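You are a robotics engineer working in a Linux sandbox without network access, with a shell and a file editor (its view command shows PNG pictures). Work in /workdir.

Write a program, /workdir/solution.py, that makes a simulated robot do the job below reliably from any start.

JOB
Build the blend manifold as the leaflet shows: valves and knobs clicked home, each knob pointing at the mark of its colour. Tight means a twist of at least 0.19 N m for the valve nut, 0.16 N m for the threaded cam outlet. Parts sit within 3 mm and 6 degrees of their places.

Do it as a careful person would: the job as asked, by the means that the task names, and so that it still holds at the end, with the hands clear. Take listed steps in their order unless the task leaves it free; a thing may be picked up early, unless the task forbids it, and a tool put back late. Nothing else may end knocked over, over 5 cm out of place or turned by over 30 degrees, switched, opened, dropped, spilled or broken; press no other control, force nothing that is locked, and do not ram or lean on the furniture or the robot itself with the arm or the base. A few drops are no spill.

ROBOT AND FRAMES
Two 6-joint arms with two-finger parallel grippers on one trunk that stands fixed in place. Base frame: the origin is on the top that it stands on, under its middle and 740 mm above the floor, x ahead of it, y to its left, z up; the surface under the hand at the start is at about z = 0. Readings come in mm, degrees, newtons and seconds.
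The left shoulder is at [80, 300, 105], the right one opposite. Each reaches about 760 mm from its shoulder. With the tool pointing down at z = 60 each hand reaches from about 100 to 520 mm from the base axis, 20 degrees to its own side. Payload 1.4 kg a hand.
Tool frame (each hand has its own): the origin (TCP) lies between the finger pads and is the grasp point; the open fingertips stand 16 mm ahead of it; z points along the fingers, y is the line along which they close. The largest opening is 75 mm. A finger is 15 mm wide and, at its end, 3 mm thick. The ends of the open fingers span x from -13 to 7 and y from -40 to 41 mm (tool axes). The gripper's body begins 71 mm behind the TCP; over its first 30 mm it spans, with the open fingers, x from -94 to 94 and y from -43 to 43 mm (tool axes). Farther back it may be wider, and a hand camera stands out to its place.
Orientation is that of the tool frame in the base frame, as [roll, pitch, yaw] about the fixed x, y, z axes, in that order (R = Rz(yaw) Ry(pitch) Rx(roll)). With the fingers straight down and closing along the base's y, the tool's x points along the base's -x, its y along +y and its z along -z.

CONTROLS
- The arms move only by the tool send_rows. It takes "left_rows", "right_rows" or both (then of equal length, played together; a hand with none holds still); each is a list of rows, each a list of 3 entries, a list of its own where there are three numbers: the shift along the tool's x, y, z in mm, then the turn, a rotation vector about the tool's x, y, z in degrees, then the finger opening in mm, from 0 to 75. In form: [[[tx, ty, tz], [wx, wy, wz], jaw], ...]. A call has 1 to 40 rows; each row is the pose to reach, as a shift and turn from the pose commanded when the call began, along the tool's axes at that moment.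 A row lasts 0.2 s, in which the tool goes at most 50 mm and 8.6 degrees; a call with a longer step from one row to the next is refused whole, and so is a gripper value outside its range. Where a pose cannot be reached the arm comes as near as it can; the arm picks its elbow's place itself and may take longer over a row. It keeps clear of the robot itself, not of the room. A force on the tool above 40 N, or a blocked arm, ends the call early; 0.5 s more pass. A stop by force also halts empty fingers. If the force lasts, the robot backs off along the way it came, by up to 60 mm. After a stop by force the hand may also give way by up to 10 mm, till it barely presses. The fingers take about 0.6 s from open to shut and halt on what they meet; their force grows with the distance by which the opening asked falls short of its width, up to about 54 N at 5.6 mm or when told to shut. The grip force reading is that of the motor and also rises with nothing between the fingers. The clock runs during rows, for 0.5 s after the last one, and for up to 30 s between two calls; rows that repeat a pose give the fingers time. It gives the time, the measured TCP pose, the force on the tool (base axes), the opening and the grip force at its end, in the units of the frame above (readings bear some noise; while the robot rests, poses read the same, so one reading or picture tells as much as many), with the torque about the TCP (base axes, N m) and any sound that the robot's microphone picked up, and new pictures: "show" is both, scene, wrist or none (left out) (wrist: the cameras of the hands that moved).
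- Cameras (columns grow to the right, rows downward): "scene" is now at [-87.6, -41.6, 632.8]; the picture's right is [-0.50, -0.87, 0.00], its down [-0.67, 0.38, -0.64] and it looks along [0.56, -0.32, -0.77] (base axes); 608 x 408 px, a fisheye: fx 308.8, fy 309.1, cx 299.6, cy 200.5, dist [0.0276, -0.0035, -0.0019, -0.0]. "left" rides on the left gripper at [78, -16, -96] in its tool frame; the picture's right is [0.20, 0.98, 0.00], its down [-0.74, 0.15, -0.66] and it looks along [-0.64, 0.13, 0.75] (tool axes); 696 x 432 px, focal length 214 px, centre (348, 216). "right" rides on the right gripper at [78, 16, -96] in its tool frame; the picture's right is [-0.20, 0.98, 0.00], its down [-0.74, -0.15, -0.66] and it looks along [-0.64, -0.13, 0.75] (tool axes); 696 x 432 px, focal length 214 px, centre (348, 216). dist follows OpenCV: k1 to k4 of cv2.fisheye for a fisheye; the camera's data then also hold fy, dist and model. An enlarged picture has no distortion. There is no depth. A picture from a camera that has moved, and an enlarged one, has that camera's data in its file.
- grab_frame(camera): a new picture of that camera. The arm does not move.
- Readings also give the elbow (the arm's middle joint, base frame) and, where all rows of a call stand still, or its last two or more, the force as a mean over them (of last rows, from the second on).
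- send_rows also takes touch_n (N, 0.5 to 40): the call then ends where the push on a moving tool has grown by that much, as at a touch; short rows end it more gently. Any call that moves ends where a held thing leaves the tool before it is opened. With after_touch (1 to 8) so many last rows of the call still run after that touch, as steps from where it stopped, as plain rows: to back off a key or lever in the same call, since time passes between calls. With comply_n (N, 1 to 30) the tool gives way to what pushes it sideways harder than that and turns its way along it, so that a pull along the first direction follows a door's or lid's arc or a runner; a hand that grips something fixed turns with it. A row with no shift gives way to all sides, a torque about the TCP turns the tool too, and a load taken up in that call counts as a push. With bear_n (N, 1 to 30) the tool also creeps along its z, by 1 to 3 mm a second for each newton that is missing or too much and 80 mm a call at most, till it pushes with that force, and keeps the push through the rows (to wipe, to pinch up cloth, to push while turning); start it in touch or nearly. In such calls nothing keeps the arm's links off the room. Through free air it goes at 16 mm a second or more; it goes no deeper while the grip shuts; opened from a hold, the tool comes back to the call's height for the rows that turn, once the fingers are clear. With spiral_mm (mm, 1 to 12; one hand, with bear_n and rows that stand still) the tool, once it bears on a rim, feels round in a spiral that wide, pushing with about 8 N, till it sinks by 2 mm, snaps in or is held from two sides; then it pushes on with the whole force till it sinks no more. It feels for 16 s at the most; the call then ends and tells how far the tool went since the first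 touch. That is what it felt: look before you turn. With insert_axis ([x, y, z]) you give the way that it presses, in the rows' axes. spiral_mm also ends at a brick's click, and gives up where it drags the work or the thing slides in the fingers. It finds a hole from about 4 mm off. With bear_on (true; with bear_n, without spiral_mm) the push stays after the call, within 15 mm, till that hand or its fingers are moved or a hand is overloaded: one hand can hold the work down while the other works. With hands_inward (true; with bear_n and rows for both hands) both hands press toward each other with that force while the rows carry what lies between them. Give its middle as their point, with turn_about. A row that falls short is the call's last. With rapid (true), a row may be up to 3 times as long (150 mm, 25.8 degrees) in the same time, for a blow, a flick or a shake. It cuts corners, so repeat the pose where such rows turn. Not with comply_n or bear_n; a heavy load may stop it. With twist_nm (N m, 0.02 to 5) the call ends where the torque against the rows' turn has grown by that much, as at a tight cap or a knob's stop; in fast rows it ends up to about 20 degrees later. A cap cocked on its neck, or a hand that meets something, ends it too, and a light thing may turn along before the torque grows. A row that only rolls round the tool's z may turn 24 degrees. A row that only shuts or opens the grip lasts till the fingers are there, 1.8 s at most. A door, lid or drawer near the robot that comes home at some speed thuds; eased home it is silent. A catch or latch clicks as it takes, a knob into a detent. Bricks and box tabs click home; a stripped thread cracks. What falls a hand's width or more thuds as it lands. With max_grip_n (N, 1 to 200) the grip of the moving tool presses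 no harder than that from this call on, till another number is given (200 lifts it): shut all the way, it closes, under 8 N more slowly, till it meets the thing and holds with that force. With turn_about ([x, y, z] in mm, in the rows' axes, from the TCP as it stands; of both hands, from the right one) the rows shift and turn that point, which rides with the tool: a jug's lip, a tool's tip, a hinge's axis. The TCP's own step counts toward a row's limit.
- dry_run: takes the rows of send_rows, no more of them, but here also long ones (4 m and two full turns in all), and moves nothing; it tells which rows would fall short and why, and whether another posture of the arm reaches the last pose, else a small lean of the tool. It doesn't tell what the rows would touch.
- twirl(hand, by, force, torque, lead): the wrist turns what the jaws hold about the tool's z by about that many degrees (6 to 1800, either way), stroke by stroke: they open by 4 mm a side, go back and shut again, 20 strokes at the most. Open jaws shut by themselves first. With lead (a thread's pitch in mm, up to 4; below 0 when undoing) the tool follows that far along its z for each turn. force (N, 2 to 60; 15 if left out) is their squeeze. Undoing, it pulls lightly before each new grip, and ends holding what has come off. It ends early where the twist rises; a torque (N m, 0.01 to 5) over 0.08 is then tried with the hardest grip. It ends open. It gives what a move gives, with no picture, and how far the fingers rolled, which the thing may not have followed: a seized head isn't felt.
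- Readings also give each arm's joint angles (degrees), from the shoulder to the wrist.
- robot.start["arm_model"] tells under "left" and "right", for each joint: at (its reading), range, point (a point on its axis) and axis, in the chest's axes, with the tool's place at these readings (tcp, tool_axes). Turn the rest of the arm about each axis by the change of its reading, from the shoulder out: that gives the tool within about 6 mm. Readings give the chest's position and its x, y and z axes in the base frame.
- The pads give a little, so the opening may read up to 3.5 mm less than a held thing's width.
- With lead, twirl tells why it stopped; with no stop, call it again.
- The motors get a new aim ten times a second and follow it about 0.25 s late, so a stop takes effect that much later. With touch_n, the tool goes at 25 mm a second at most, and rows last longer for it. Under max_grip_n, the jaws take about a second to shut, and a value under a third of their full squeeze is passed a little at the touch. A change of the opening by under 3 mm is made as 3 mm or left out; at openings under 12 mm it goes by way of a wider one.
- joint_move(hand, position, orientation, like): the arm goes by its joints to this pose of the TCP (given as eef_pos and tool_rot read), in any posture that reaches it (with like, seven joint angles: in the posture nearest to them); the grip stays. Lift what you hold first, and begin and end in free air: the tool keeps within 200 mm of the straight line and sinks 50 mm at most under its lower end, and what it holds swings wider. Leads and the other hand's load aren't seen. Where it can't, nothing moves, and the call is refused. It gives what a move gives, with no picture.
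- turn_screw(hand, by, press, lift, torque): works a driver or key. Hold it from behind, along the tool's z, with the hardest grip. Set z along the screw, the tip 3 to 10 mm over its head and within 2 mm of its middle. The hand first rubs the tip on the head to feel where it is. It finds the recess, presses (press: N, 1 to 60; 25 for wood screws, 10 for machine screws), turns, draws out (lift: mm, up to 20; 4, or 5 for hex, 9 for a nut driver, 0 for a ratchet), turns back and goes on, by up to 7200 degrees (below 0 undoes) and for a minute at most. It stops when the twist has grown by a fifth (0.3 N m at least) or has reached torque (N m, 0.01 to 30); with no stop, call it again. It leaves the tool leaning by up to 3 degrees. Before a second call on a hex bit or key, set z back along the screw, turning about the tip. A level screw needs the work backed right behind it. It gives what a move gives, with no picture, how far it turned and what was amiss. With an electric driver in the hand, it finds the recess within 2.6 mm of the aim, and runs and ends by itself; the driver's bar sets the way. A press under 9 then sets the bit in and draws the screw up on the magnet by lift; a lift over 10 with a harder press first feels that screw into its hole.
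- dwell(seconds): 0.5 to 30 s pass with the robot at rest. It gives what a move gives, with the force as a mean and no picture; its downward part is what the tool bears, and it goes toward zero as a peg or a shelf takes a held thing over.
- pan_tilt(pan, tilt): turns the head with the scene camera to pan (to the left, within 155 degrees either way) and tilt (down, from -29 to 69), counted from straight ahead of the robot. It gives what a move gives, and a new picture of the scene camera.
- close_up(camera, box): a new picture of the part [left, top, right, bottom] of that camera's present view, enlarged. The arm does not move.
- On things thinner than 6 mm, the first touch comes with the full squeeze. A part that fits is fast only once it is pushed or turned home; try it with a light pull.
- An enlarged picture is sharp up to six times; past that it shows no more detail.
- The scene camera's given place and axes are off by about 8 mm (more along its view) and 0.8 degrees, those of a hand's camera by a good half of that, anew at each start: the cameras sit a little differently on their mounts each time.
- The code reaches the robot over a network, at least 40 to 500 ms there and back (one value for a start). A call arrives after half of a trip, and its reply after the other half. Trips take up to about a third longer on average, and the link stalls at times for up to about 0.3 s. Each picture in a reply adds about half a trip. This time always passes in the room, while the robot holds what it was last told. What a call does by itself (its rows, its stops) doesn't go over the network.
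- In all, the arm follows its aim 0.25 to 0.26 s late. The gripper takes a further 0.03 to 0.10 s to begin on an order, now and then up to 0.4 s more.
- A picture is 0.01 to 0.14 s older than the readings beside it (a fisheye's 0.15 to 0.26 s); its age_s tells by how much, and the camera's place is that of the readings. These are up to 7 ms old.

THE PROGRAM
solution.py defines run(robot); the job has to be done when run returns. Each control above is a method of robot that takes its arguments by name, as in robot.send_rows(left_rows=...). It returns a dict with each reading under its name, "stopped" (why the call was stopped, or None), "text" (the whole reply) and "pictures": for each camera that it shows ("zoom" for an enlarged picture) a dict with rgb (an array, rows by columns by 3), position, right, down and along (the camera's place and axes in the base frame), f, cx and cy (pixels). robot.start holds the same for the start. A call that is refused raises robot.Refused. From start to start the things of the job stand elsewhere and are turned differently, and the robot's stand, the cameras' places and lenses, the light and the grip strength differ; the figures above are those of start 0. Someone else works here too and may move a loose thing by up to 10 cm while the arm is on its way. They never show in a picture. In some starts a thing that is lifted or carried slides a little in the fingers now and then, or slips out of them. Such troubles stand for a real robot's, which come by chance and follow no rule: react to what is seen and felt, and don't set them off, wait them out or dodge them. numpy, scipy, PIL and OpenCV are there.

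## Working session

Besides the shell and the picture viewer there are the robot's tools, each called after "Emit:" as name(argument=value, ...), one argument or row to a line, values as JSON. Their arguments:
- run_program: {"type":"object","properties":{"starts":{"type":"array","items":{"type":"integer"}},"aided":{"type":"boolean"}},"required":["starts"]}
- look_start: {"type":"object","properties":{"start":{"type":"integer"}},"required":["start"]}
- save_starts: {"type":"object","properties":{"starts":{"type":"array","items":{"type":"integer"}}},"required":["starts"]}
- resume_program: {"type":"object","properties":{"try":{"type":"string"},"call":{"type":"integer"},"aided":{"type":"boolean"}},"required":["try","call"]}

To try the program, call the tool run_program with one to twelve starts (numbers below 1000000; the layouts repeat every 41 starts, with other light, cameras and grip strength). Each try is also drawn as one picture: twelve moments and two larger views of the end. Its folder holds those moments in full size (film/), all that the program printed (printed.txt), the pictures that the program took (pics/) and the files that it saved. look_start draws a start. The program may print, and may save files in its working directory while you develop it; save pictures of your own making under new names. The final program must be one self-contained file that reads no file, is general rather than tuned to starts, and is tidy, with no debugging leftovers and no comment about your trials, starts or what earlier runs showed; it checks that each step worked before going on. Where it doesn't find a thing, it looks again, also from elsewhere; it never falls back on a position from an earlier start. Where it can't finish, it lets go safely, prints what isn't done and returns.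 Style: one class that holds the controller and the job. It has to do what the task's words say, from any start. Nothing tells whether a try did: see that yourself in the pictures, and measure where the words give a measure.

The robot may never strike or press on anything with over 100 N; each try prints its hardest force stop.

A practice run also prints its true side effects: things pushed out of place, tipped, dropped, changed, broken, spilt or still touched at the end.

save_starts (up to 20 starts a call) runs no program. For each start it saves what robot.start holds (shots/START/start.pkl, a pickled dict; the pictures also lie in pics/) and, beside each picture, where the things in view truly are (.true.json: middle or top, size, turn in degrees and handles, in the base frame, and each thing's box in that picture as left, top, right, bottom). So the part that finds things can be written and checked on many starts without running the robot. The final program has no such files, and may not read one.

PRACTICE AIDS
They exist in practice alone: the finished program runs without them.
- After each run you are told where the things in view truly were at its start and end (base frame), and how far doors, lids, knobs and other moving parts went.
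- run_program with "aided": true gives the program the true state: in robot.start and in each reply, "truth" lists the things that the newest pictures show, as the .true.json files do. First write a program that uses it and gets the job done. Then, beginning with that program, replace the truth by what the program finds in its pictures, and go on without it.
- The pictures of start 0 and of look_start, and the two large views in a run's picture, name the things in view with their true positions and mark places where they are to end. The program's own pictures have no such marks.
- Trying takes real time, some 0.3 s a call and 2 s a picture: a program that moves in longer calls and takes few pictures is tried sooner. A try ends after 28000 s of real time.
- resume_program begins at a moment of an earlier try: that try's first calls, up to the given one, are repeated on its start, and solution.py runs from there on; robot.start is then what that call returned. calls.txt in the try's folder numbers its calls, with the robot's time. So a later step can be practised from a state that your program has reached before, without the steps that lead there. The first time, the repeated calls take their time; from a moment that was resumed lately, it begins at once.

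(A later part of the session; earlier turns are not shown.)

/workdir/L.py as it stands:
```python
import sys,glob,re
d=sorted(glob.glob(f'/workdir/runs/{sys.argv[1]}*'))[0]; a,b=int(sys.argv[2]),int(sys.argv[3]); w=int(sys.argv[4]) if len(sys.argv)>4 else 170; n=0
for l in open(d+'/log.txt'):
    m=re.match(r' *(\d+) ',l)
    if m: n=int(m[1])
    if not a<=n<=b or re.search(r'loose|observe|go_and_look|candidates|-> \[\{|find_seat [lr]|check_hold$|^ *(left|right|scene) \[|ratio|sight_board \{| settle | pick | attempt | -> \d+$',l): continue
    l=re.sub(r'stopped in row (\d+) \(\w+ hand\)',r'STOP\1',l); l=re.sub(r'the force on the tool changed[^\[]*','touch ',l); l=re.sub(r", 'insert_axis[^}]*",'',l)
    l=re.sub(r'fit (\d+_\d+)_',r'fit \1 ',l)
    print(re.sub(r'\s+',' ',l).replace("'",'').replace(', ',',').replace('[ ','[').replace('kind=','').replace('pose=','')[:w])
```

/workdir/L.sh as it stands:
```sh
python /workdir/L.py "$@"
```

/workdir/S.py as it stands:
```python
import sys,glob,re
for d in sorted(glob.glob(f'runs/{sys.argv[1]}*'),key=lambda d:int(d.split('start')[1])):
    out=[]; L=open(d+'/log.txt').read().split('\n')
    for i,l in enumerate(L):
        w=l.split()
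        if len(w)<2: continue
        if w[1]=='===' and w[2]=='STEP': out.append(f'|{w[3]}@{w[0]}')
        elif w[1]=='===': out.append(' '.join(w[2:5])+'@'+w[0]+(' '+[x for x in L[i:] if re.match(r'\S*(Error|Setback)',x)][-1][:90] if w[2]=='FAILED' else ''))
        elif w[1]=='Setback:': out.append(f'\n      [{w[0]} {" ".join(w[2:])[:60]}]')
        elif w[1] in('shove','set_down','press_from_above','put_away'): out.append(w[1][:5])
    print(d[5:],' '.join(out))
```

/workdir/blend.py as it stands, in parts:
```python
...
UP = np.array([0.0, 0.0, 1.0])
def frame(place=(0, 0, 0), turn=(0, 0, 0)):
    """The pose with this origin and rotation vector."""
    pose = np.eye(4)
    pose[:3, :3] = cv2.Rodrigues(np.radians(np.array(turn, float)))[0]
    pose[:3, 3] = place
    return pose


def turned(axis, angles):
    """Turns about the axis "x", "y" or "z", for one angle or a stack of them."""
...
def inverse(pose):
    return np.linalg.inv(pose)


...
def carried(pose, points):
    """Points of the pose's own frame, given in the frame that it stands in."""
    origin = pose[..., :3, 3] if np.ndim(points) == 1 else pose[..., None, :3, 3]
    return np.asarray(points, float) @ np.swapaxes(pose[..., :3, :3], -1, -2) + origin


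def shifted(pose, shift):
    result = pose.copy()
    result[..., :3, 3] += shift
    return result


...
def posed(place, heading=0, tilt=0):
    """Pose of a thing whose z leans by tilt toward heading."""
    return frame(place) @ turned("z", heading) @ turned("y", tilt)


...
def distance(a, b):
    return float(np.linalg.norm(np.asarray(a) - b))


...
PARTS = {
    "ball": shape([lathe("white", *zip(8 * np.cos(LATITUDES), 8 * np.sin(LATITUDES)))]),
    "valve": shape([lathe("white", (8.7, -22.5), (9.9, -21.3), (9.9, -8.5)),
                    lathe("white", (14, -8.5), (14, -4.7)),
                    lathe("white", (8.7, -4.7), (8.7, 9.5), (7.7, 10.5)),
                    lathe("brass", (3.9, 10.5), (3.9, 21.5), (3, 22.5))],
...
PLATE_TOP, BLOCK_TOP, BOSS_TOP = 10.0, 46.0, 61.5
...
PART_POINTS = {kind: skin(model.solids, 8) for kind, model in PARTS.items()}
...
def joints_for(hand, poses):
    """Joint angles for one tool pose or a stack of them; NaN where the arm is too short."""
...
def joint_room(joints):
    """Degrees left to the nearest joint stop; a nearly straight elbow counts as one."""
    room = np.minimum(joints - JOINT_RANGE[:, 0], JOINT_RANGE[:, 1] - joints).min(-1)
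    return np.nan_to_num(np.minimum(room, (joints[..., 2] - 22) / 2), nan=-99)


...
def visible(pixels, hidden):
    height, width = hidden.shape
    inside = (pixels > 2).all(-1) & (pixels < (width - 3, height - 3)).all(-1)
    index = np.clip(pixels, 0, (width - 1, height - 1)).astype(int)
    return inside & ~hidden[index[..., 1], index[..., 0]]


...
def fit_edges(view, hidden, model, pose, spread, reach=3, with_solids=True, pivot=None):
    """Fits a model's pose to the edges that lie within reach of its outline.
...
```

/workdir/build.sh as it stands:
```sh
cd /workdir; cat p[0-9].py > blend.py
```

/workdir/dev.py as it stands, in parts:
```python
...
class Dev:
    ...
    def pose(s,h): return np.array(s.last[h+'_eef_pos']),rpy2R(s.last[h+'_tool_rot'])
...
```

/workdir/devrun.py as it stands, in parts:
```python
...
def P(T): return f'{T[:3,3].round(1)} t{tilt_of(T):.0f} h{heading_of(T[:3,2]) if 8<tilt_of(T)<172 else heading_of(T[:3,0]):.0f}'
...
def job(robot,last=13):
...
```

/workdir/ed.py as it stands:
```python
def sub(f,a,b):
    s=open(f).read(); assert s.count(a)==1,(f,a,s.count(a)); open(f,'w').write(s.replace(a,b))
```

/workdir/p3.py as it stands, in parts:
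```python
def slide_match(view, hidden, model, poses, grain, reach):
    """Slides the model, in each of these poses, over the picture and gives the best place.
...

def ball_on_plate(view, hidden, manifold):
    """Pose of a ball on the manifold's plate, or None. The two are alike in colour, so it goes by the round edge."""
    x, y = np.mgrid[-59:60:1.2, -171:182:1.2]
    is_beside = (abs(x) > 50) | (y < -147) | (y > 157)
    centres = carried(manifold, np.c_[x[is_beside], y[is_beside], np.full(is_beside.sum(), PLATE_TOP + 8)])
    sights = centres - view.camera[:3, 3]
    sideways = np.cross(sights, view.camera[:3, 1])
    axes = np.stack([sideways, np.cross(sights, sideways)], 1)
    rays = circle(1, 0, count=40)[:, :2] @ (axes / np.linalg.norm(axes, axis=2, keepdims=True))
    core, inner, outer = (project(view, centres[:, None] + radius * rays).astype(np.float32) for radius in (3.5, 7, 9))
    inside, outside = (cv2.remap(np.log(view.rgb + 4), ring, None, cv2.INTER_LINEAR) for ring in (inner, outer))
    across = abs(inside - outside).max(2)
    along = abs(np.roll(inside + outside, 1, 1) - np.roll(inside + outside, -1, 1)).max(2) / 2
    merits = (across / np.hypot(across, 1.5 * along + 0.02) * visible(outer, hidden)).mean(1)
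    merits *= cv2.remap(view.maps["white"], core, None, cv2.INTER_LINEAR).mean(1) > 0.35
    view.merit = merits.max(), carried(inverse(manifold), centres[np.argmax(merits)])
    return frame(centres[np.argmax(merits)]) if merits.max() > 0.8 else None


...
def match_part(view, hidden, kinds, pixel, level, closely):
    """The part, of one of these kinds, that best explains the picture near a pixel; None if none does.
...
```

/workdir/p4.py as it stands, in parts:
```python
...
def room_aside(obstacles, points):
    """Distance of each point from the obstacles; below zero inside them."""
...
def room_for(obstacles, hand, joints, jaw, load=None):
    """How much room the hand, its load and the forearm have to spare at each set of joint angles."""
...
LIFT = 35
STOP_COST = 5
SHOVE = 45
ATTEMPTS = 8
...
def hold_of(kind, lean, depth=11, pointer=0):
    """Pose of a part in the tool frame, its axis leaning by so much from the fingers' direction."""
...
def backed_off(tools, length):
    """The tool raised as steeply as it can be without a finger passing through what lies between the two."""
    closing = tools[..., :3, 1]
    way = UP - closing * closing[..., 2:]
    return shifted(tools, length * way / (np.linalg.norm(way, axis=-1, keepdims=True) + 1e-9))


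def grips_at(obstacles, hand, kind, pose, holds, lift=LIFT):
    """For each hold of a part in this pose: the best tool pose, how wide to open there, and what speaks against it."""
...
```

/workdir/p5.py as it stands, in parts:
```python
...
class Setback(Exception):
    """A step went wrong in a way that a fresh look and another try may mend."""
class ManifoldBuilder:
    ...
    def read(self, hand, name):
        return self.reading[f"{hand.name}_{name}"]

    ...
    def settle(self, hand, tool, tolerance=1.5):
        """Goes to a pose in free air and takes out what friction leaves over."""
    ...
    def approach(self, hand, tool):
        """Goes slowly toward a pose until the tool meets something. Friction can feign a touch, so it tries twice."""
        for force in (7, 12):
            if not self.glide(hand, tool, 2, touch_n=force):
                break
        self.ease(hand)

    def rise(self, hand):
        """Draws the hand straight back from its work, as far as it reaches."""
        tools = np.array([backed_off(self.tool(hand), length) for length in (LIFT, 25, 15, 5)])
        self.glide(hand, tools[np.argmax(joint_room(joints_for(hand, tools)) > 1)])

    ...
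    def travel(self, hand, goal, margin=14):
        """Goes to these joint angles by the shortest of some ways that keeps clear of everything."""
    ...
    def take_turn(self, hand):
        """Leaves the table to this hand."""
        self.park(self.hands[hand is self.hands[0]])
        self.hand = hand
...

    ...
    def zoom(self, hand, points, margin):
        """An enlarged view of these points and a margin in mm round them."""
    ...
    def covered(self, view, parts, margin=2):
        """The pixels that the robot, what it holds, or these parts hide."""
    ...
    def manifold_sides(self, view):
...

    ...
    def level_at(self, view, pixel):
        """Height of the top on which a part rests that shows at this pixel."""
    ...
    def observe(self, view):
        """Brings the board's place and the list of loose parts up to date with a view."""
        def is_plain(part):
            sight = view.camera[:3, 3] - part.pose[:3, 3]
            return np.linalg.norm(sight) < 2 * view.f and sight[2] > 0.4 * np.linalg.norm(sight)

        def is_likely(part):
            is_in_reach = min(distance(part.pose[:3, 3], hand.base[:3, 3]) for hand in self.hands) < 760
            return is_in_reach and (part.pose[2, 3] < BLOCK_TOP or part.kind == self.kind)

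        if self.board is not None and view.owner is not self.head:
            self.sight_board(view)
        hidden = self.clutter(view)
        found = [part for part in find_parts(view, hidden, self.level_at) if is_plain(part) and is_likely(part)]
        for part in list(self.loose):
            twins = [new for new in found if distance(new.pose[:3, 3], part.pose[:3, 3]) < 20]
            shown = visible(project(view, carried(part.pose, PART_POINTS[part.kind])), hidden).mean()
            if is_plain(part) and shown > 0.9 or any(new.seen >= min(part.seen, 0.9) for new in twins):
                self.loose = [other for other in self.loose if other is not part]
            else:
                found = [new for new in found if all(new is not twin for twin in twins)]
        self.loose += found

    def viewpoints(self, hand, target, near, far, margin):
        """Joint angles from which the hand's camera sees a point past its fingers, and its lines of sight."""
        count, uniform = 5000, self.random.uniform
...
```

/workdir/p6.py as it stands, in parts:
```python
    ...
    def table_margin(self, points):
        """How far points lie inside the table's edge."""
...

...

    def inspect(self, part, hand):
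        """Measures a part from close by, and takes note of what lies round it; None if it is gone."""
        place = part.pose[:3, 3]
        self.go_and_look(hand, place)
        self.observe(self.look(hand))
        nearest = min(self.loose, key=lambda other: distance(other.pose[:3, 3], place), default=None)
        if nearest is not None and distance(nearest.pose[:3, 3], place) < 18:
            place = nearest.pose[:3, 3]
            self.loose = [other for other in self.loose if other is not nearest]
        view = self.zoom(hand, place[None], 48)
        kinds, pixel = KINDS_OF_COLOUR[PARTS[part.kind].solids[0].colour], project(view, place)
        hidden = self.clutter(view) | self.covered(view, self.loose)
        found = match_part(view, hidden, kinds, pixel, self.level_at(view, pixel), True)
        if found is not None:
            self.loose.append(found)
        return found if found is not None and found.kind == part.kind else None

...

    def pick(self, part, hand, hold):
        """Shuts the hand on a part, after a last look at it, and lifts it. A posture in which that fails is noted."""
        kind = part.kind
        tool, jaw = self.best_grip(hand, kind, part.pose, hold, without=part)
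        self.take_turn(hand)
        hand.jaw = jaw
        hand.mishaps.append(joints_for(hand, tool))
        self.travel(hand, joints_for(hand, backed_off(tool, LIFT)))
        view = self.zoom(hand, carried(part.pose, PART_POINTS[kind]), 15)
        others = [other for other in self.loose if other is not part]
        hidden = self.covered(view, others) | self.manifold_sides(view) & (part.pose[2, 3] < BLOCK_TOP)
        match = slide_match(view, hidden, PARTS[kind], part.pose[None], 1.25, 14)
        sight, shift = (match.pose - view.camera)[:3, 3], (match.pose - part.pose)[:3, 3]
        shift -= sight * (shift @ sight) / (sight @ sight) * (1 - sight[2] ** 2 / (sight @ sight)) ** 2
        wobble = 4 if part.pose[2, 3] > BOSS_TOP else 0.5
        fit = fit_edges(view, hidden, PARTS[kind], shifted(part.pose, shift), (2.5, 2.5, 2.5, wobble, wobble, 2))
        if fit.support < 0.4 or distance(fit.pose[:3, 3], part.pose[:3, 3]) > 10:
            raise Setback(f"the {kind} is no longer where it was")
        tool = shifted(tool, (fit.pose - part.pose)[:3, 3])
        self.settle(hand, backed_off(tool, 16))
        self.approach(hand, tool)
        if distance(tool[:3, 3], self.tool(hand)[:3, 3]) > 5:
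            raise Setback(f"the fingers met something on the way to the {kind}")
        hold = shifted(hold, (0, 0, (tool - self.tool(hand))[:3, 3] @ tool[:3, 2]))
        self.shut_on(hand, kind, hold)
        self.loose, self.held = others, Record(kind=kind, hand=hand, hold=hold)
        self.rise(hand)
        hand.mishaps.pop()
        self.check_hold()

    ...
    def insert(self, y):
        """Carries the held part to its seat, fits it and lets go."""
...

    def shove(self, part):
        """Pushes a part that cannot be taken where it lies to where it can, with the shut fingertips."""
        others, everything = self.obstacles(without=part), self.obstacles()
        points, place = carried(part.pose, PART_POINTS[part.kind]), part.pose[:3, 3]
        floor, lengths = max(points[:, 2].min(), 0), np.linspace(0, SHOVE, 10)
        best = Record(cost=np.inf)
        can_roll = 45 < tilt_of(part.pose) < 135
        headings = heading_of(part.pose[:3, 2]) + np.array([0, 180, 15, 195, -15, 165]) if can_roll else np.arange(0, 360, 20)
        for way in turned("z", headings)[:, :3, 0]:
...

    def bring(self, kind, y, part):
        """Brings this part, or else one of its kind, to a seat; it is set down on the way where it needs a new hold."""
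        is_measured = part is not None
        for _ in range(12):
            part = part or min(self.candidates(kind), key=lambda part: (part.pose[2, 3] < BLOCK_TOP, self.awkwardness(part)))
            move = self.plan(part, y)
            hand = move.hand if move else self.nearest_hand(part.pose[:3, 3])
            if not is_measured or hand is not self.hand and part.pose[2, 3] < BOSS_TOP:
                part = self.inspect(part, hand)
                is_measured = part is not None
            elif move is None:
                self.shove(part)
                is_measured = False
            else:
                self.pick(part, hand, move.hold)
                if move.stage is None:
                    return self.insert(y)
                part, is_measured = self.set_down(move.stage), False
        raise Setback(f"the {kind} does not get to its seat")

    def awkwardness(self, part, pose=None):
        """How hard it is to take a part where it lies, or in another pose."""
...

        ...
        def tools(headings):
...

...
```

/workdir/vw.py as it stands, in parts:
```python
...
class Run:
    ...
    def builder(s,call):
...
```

View /workdir/m1.png

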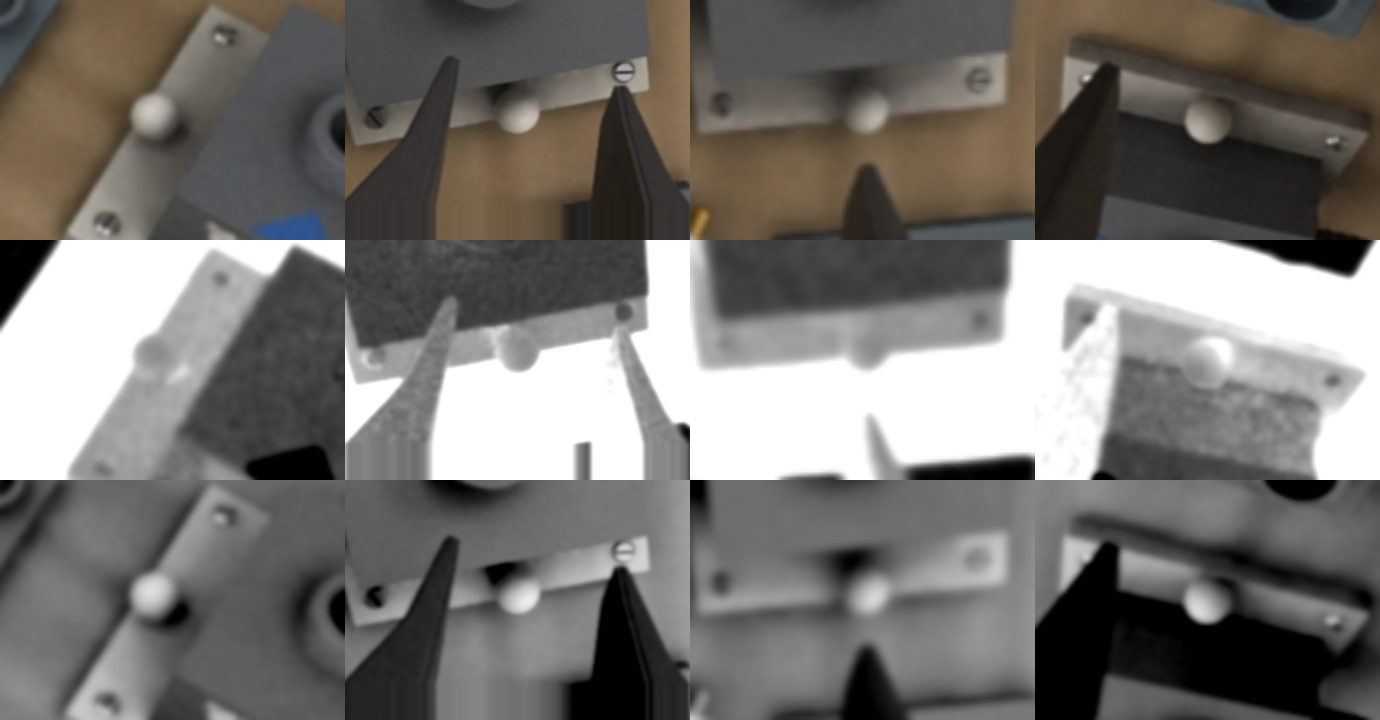

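```bash
cd /workdir && python - <<'E'
from ed import sub
import re
sub('p3.py','''def ball_on_plate(view, hidden, manifold):
    """Pose of a ball on the manifold's plate, or None. The two are alike in colour, so it goes by the round edge."""''','''def ball_on_plate(view, manifold, least):
    """A ball on the manifold's plate, or None. The two are alike in colour, so it goes by how round an edge is."""''')
sub('p3.py','visible(outer, hidden)','visible(outer, view.hidden)')
sub('p3.py','''    view.merit = merits.max(), carried(inverse(manifold), centres[np.argmax(merits)])
    return frame(centres[np.argmax(merits)]) if merits.max() > 0.8 else None
''','''    return Record(kind="ball", pose=frame(centres[np.argmax(merits)]), seen=1) if merits.max() > least else None
''')
sub('p5.py','''        self.loose += found
''','''        self.loose += found
        if self.kind == "ball" and all(part.kind != "ball" for part in self.loose):
            self.loose += filter(None, [ball_on_plate(view, self.manifold, 0.79)])
''')
sub('p6.py','''        found = match_part(view, hidden, kinds, pixel, self.level_at(view, pixel), True)
''','''        if self.is_ball_on_plate(part):
            found = ball_on_plate(view, self.manifold, 0.72)
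        else:
            found = match_part(view, hidden, kinds, pixel, self.level_at(view, pixel), True)
''')
sub('p6.py','''    def inspect(self''','''    def is_ball_on_plate(self, part):
        x, y, z = carried(inverse(self.manifold), part.pose[:3, 3])
        return part.kind == "ball" and abs(x) < 60 and -172 < y < 182 and z < BLOCK_TOP

    def inspect(self''')
sub('p6.py','''        view = self.zoom(hand, carried(part.pose, PART_POINTS[kind]), 15)
        others = [other for other in self.loose if other is not part]
        hidden = self.covered(view, others) | self.manifold_sides(view) & (part.pose[2, 3] < BLOCK_TOP)
        match = slide_match(view, hidden, PARTS[kind], part.pose[None], 1.25, 14)
        sight, shift = (match.pose - view.camera)[:3, 3], (match.pose - part.pose)[:3, 3]
        shift -= sight * (shift @ sight) / (sight @ sight) * (1 - sight[2] ** 2 / (sight @ sight)) ** 2
        wobble = 4 if part.pose[2, 3] > BOSS_TOP else 0.5
        fit = fit_edges(view, hidden, PARTS[kind], shifted(part.pose, shift), (2.5, 2.5, 2.5, wobble, wobble, 2))
        if fit.support < 0.4 or distance(fit.pose[:3, 3], part.pose[:3, 3]) > 10:
            raise Setback(f"the {kind} is no longer where it was")
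        tool = shifted(tool, (fit.pose - part.pose)[:3, 3])
''','''        others = [other for other in self.loose if other is not part]
        tool = shifted(tool, self.last_look(part, hand, others))
''')
sub('p6.py','''    def pick(self''','''    def last_look(self, part, hand, others):
        """How far a part lies from its known place, as the hand over it sees it."""
        model = PARTS[part.kind]
        view = self.zoom(hand, carried(part.pose, model.points), 15)
        if self.is_ball_on_plate(part):
            found = ball_on_plate(view, self.manifold, 0.6)
        else:
            hidden = self.covered(view, others) | self.manifold_sides(view) & (part.pose[2, 3] < BLOCK_TOP)
            match = slide_match(view, hidden, model, part.pose[None], 1.25, 14)
            sight, shift = (match.pose - view.camera)[:3, 3], (match.pose - part.pose)[:3, 3]
            shift -= sight * (shift @ sight) / (sight @ sight) * (1 - sight[2] ** 2 / (sight @ sight)) ** 2
            wobble = 4 if part.pose[2, 3] > BOSS_TOP else 0.5
            fit = fit_edges(view, hidden, model, shifted(part.pose, shift), (2.5, 2.5, 2.5, wobble, wobble, 2))
            found = fit if fit.support > 0.4 else None
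        if found is None or distance(found.pose[:3, 3], part.pose[:3, 3]) > 10:
            raise Setback(f"the {part.kind} is no longer where it was")
        return (found.pose - part.pose)[:3, 3]

    def pick(self''')
s=open('p6.py').read(); a=s.index('    def shove(self'); b=s.index('    def bring(self')
s=s[:a]+'''    def drag(self, part):
        """Draws a part that cannot be taken where it lies to where it can, with the fingertips on its top."""
        obstacles, points = self.obstacles(without=part), carried(part.pose, PART_POINTS[part.kind])
        top = points[points[:, 2] > points[:, 2].max() - 2].mean(0)
        starts = [grips_at(obstacles, hand, "ball", frame(top), hold_of("ball", 0, 16)[None]) for hand in self.hands]
        best = Record(cost=np.inf)
        for way in turned("z", np.arange(0, 360, 20))[:, :3, 0]:
            shifts = np.linspace(0, DRAG, 10)[:, None] * way
            room, moved = room_aside(obstacles, points[:, None] + shifts + 2 * UP), shifted(part.pose, shifts[-1])
            overlap = (room < 0).mean(0)
            if overlap.max() > overlap[0] + 0.05 or self.table_margin(moved[:3, 3]) < 45:
                continue
            cost = self.awkwardness(part, moved) + 20 * overlap.sum() - min(room[:, -1].min(), 25) / 10
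            for hand, start in zip(self.hands, starts):
                joints = joints_for(hand, np.array([shifted(start.tools[0], shift) for shift in shifts]))
                if (cost + start.costs[0] < best.cost and joint_room(joints).min() > 2
                        and room_for(obstacles, hand, joints, 8).min() > -1):
                    best = Record(cost=cost + start.costs[0], hand=hand, tool=start.tools[0], shift=shifts[-1])
        if not np.isfinite(best.cost):
            raise Setback(f"there is no way to take the {part.kind} to its seat")
        hand = best.hand
        self.take_turn(hand)
        hand.jaw = 8
        self.travel(hand, joints_for(hand, backed_off(best.tool, LIFT)))
        self.settle(hand, backed_off(best.tool, 10))
        self.approach(hand, shifted(best.tool, -8 * UP))
        self.shift(hand, best.shift, 3, bear_n=4)
        self.rise(hand)
        part.pose = shifted(part.pose, best.shift)

'''+s[b:]
s=s.replace('self.shove(part)','self.drag(part)'); open('p6.py','w').write(s)
sub('p4.py','SHOVE = 45','DRAG = 45')
E
sh build.sh; cat > solution.py <<'E'
import os; os.environ["OPENBLAS_NUM_THREADS"]="1"
import sys; sys.path.insert(0,'/workdir')
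from devrun import *
def run(robot): blend.ATTEMPTS=3; job(robot,3)
E
python - <<'E'
from t22 import *
from vw import Run
r=Run('043_start10'); b=r.builder(760); b.setbacks=0; b.kind='outlet'; part=Record(kind='outlet',pose=posed((378.4,-35.4,12.5),-59,97),seen=1); b.loose=[part]
class Stop(Exception): pass
def tt(hand): 
    best=sys._getframe(1).f_locals['best']; print(hand.name,P(best.tool),best.shift,best.cost); raise Stop
b.take_turn=tt; t0=time.time()
try: b.drag(part)
except Stop: print(time.time()-t0)
E
```

```text
right [374.3 -31.5  44.3] t180 h120 [ 42.3 -15.4   0. ] -1.5200144328970935
0.8958771228790283
```

Emit:
run_program(
  starts=[19],
)

```text
start 19: the program ran to its end; ended at 398 s after 210 calls; force stops 0; side effects: none; picture: runs/044_start19/film.png
truly, at the start (base frame, mm): check ball middle [465.0, 67.0, 8.0], turned -104.0 degrees; check ball middle [199.0, 307.0, 8.0], turned 113.0 degrees; metering valve middle [371.0, 315.0, 14.0], turned -19.0 degrees; valve nut middle [441.0, -138.0, 9.0], turned -163.0 degrees; blue knob middle [294.0, -380.0, 10.0], turned 49.0 degrees; metering valve middle [447.0, 194.0, 14.0], turned -77.0 degrees; valve nut middle [404.0, -241.0, 9.0], turned 77.0 degrees; yellow knob middle [231.0, -314.0, 10.0], turned -89.0 degrees; metering valve middle [368.0, 120.0, 12.0], turned -123.0 degrees; valve nut middle [152.0, -480.0, 9.0], turned -169.0 degrees; green knob middle [438.0, -337.0, 10.0], turned 38.0 degrees; threaded cam outlet middle [434.0, 125.0, 14.0], turned -149.0 degrees; manifold parts board middle [280.0, 195.0, 9.0], turned -90.0 degrees; leaflet middle [604.0, -83.0, 133.0], turned -92.0 degrees
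truly, at the end (base frame, mm): check ball middle [299.0, -66.0, 34.0], turned -27.0 degrees; check ball middle [299.0, -143.0, 34.0], turned -55.0 degrees; metering valve middle [371.0, 315.0, 14.0], turned -19.0 degrees; valve nut middle [441.0, -138.0, 9.0], turned -163.0 degrees; blue knob middle [294.0, -380.0, 10.0], turned 49.0 degrees; metering valve middle [447.0, 194.0, 14.0], turned -77.0 degrees; valve nut middle [404.0, -241.0, 9.0], turned 77.0 degrees; yellow knob middle [231.0, -314.0, 10.0], turned -89.0 degrees; metering valve middle [368.0, 120.0, 12.0], turned -123.0 degrees; valve nut middle [152.0, -480.0, 9.0], turned -169.0 degrees; green knob middle [438.0, -337.0, 10.0], turned 38.0 degrees; threaded cam outlet middle [434.0, 125.0, 14.0], turned -149.0 degrees
```

```bash
cd /workdir && python S.py 044 | cut -c1-200; sh L.sh 044_start19 140 212 150 | grep -v "sight_board\|find_seat" | tail -42; cp stub_job.txt solution.py; echo "043_start10 752" > resume.txt; ls runs/043_start10 | grep state_12
```

```text
044_start19 |0@91 |1@115 |2@140 
      [163 the ball is no longer where it was.] DONE real 372@210
 170 . r 30 [-281.2 -587.3 180.5] t20 r2 F [4.2,2.4,-3.8] Tz 0.03 w 34.4 
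 184 plan {ball [304. 68.9 18. ] t0 h0} -37.50 
 184 -> {hand=right hold=[0. 0. 11.] t180 h0 stage=None cost=2.39} 
 184 inspect {ball [304. 68.9 18. ] t0 h0} right 
 185 . r 19 [207.9 -477.5 206.2] t16 r2 F [-0.4,-1.2,-0.7] Tz 0.01 w 34.4 
 186 . r 20 [328.1 69.1 118.8] t17 r60 F [-2.4,-2.1,-1.0] Tz -0.01 w 34.4 
 187 fit 0187_61 ball match_part s0.59 n 13 [694. -767.2 8.2] t0 h-0 d [0.7 -0.2 0.2] [0. 0. -0.1] 
 187 fit 0187_62 ball match_part s0.57 n 12 [699. -766.4 8.3] t0 h-0 d [-0.1 -0.9 0.3] [-0. 0. -0.1] 
 188 is_ball_on_plate {ball [304. 68.9 18. ] t0 h0} 
 188 -> True 
 188 -> {ball [304. 68.9 18. ] t0 h0} 
 188 plan {ball [304. 68.9 18. ] t0 h0} -37.50 
 188 -> {hand=right hold=[0. 0. 11.] t180 h0 stage=None cost=2.12} 
 189 . r 19 [305.1 68.9 63.4] t0 r-43 F [-2.0,-3.7,-0.9] Tz 0.0 w 34.4 
 189 last_look {ball [304. 68.9 18. ] t0 h0} right [{outlet [442.4 130.2 13.8] t97 h121} {nut [161. -486.5 9.7] t0 h0} {yellow [243.1 -318.5 9.2] t0 h
 190 is_ball_on_plate {ball [304. 68.9 18. ] t0 h0} 
 190 -> True 
 190 -> [-2.4 -0. 0. ] 
 191 . r 3 [301.9 69.4 42.1] t0 r-42 F [1.8,3.7,0.5] Tz -0.02 w 34.4 
 192 . r 9 {touch_n: 7} [301.9 69.2 29.9] t0 r-42 F [2.2,1.3,-0.1] Tz 0.01 w 34.4 
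 193 . r 3 {max_grip_n: 20} [301.2 69.5 29.1] t0 r-42 F [1.0,-0.4,0.5] Tz -0.01 w 14.8 
 194 . r 4 [300.6 70.3 64. ] t0 r-42 F [-2.1,-3.7,-0.7] Tz -0.02 w 14.8 
 195 fit 0195_63 ball check_hold s0.45 n 9 [-0.2 -0. -12. ] t0 h-180 d [-0.2 -0. -0.1] [-0. -0. 0.] 
 195 insert -37.50 
 196 . r 9 [310.6 -139.5 116.2] t0 r-49 F [1.8,2.3,1.4] Tz -0.03 w 14.8 
 196 lower_onto_seat -37.50 1.80 
 197 fit 0197_64 ball check_hold s0.75 n 15 [-0.4 0. -11.6] t0 h-180 d [-0.2 0. 0.4] [0. 0. 0.] 
 199 . r 4 [309.5 -139.9 89.3] t0 r-49 F [0.3,-0.5,1.6] Tz 0.03 w 14.8 
 200 . r 2 [309.2 -140.2 89. ] t0 r-49 F [0.6,-0.1,0.6] Tz 0.01 w 14.8 
 201 . r 2 [308.6 -139.3 89.4] t0 r-49 F [-1.8,-2.0,-0.6] Tz -0.01 w 14.8 
 202 . r 6 {touch_n: 7} [307.8 -140. 80.2] t0 r-49 F [-0.7,0.0,1.5] Tz 0.01 w 14.8 
 202 -> True 
 202 let_go right 34.00 
 203 . r 3 [307.5 -139.6 79.2] t0 r-49 F [-0.7,-2.1,0.5] Tz 0.01 w 33.7 
 204 . r 4 [307.8 -139.8 111.9] t0 r-49 F [-0.1,-0.6,-1.9] Tz 0.0 w 33.7 
 204 examine ball -37.50 
 205 . r 6 [314.4 -100.5 122.7] t17 r-63 F [-0.1,1.4,0.4] Tz -0.01 w 33.7 
 207 -> {ball [308.6 -140.8 34. ] t0 h-179} 
 208 . r 11 [198.9 -113.6 204.5] t15 r2 F [0.6,1.0,0.8] Tz 0.04 w 33.7 
 209 . r 23 [-22.1 -516.7 203. ] t15 r2 F [1.5,1.7,-2.2] Tz -0.03 w 33.7 
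 210 . r 11 [-280.6 -586.1 182.8] t20 r2 F [3.2,1.9,-1.9] Tz 0.03 w 33.7 
 210 === DONE real 372 cpu 45 rss 347 
state_12_752.pkl
```

```bash
cd /workdir && cat resume.txt && cat solution.py && wc -l p[0-9].py && sh build.sh && cat devrun.py
```

```text
043_start10 752
import os; os.environ["OPENBLAS_NUM_THREADS"]="1"
import sys; sys.path.insert(0,'/workdir')
from devrun import *
def run(robot): blend.ATTEMPTS=4; job(robot,13)
  319 p1.py
  204 p2.py
  142 p3.py
  175 p4.py
  498 p5.py
  487 p6.py
 1825 total
"""dev-only tracing wrapper round blend.py"""
import blend, numpy as np, cv2, time, pickle, traceback, os, functools, glob
from blend import *
np.set_printoptions(precision=1,suppress=True,linewidth=200)
class G: f=None; b=None; n=0; calls=0; depth=0; truth={}; t0=time.time(); fits=[]
def log(*a): print(f'{G.calls:4d}','  '*G.depth,*a,file=G.f,flush=True)
def P(T): return f'{T[:3,3].round(1)} t{tilt_of(T):.0f} h{heading_of(T[:3,2]) if 8<tilt_of(T)<172 else heading_of(T[:3,0]):.0f}'
def brief(x):
    if isinstance(x,np.ndarray): return P(x) if x.shape==(4,4) else str(x.round(1)) if x.size<8 else f'<{x.shape}>'
    if isinstance(x,Record) and hasattr(x,'root'): return x.name
    if isinstance(x,Record): return '{'+' '.join(f'{k}={brief(v)}' for k,v in vars(x).items() if k in('kind','pose','hand','cost','stage','name','hold'))+'}'
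    if isinstance(x,float): return f'{x:.2f}'
    if isinstance(x,(list,tuple)): return '['+' '.join(map(brief,x[:4]))+']'
    return str(x)[:160]
def overlay(view,hidden,model,poses,solids,name):
    im=(np.clip((view.rgb/255.)**.7,0,1)*255).astype(np.uint8)[:,:,::-1].copy(); im[hidden]=(im[hidden]*.7+np.array([50,0,50])).astype(np.uint8)
    for pose,col in zip(poses,((255,200,0),(0,0,255))):
        for u in project(view,carried(pose,outline(view,model,pose,solids)[0])): cv2.circle(im,tuple(int(np.clip(v+.5,-9999,9999)) for v in u),1,col,-1)
    cv2.putText(im,name,(4,16),0,.55,(0,255,255),1); cv2.imwrite(f'fits/{name.split()[0]}.jpg',im)
QUIET={'call','read','read_joints','true_joints','joints_to_ask','joints','tool','push','is_holding','send','run_joints','run_line','asked','obstacles','camera_pose','look','zoom','look_from_head','covered','clutter','level_at','viewpoints','doubt','sight','calibrate','take_turn','tool_costs','grip_costs','seat_pose','glide','shift','stages','__init__','held_pose','travel','manifold_sides','lookouts','ease','rise','tool_for','nearest_hand','twist','seat','best_grip','awkwardness','insist','sits_right','shut_on','approach','park','tuck','set_jaw','table_margin'}
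def trace(name,fn):
    @functools.wraps(fn)
    def w(s,*a,**k):
        log(name,*map(brief,a)); G.depth+=1
        try: r=fn(s,*a,**k)
        except Setback as e:
            if not getattr(e,'told',0): log('SETBACK',e); e.told=1
            raise
        finally: G.depth-=1
        if r is not None: log(' ->',brief(r))
        if name in('observe',): log('   loose',' '.join(f'{p.kind}{p.pose[:3,3].round().astype(int)}' for p in s.loose).replace('  ',' '))
        if name in('calibrate_arm',): log('   man',P(s.manifold),*[f'\n        {c.name} {np.array2string(c.errors.ravel(),precision=2)}' for c in s.cameras])
        return r
    return w
def install():
    if getattr(blend,'_traced',0): return
    blend._traced=1; B=ManifoldBuilder
    for n,fn in list(vars(B).items()):
        if callable(fn) and n not in QUIET: setattr(B,n,trace(n,fn))
    call=B.call
    def c(s,control,**k):
        G.calls+=1; r=call(s,control,**k)
        for t in r.get('truth') or []: G.truth[t['name'],tuple(t['centre'])]=t
        if control=='send_rows':
            h='left' if 'left_rows' in k else 'right'; H=s.hands[h=='right']; T=s.tool(H); known=('time_s','left_','right_','chest','head pan','left joints','right joints','truth','stopped','stops so')
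            ex=[l[:90] for l in r['text'].split('\n') if l and not l.startswith(known)]
            log('.',h[0],len(k[h+'_rows']),{a:b for a,b in k.items() if 'rows' not in a} or '',T[:3,3].round(1),f't{180-tilt_of(T):.0f} r{s.read_joints(H)[5]:.0f}','F',r[h+'_contact_force'],'Tz',r[h+'_torque'][2],'w',r[h+'_width'],(r['stopped'] or '')[:70],ex or '')
        return r
    B.call=c
    fe=blend.fit_edges
    def f(view,hidden,model,pose,spread,reach=3,with_solids=True,pivot=None):
        r=fe(view,hidden,model,pose,spread,reach,with_solids,pivot)
        import sys; who=sys._getframe(1); fr=who.f_code.co_name
        if fr=='match_part' and not who.f_locals['closely']: return r
        G.n+=1; kind=[k for k,m in PARTS.items() if m is model] or ['man' if model is MANIFOLD else 'other']
        name=f'{G.calls:04d}_{G.n}_{kind[0]} {fr} s{r.support:.2f}'; overlay(view,hidden,model,(pose,r.pose),with_solids,name)
        log('fit',name,'n',r.hits,P(r.pose),'d',(r.pose[:3,3]-pose[:3,3]).round(1),offset(inverse(pose)@r.pose)[3:].round(1)); return r
    blend.fit_edges=f
def start(robot):
    G.f=open('log.txt','w'); G.calls=G.n=G.depth=0; G.truth={}; G.t0=time.time(); os.makedirs('fits',exist_ok=True); install()
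    if robot.start['time_s']>0:
        d,G.calls=open('/workdir/resume.txt').read().split(); G.calls=int(G.calls)
        b=ManifoldBuilder.__new__(ManifoldBuilder); load(b,glob.glob(f'/workdir/runs/{d}/state_*_{G.calls}.pkl')[0]); b.robot=robot; return b
    return ManifoldBuilder(robot)
def save(b,name): pickle.dump({k:v for k,v in vars(b).items() if k!='robot'},open(name,'wb'))
def load(b,name):
    vars(b).update(pickle.load(open(name,'rb')))
    for h in b.hands: h.mishaps=[]
def job(robot,last=13):
    b=start(robot); blend.print=log
    try:
        if robot.start['time_s']==0: b.insist(b.prepare)
        for n in range(len(b.seated),last):
            save(b,f'state_{n}_{G.calls}.pkl'); log('=== STEP',n,STEPS[n],'t',b.reading['time_s'],'real',round(time.time()-G.t0)); b.insist(b.attempt,n)
        save(b,f'state_{last}_{G.calls}.pkl'); b.park(b.hand); log('=== DONE real',round(time.time()-G.t0),'cpu',round(time.process_time()),'rss',__import__('resource').getrusage(0).ru_maxrss//1000)
        if last==13: b.look_from_head(b.manifold[:3,3],190)
    except Exception: log('=== FAILED',traceback.format_exc())
```

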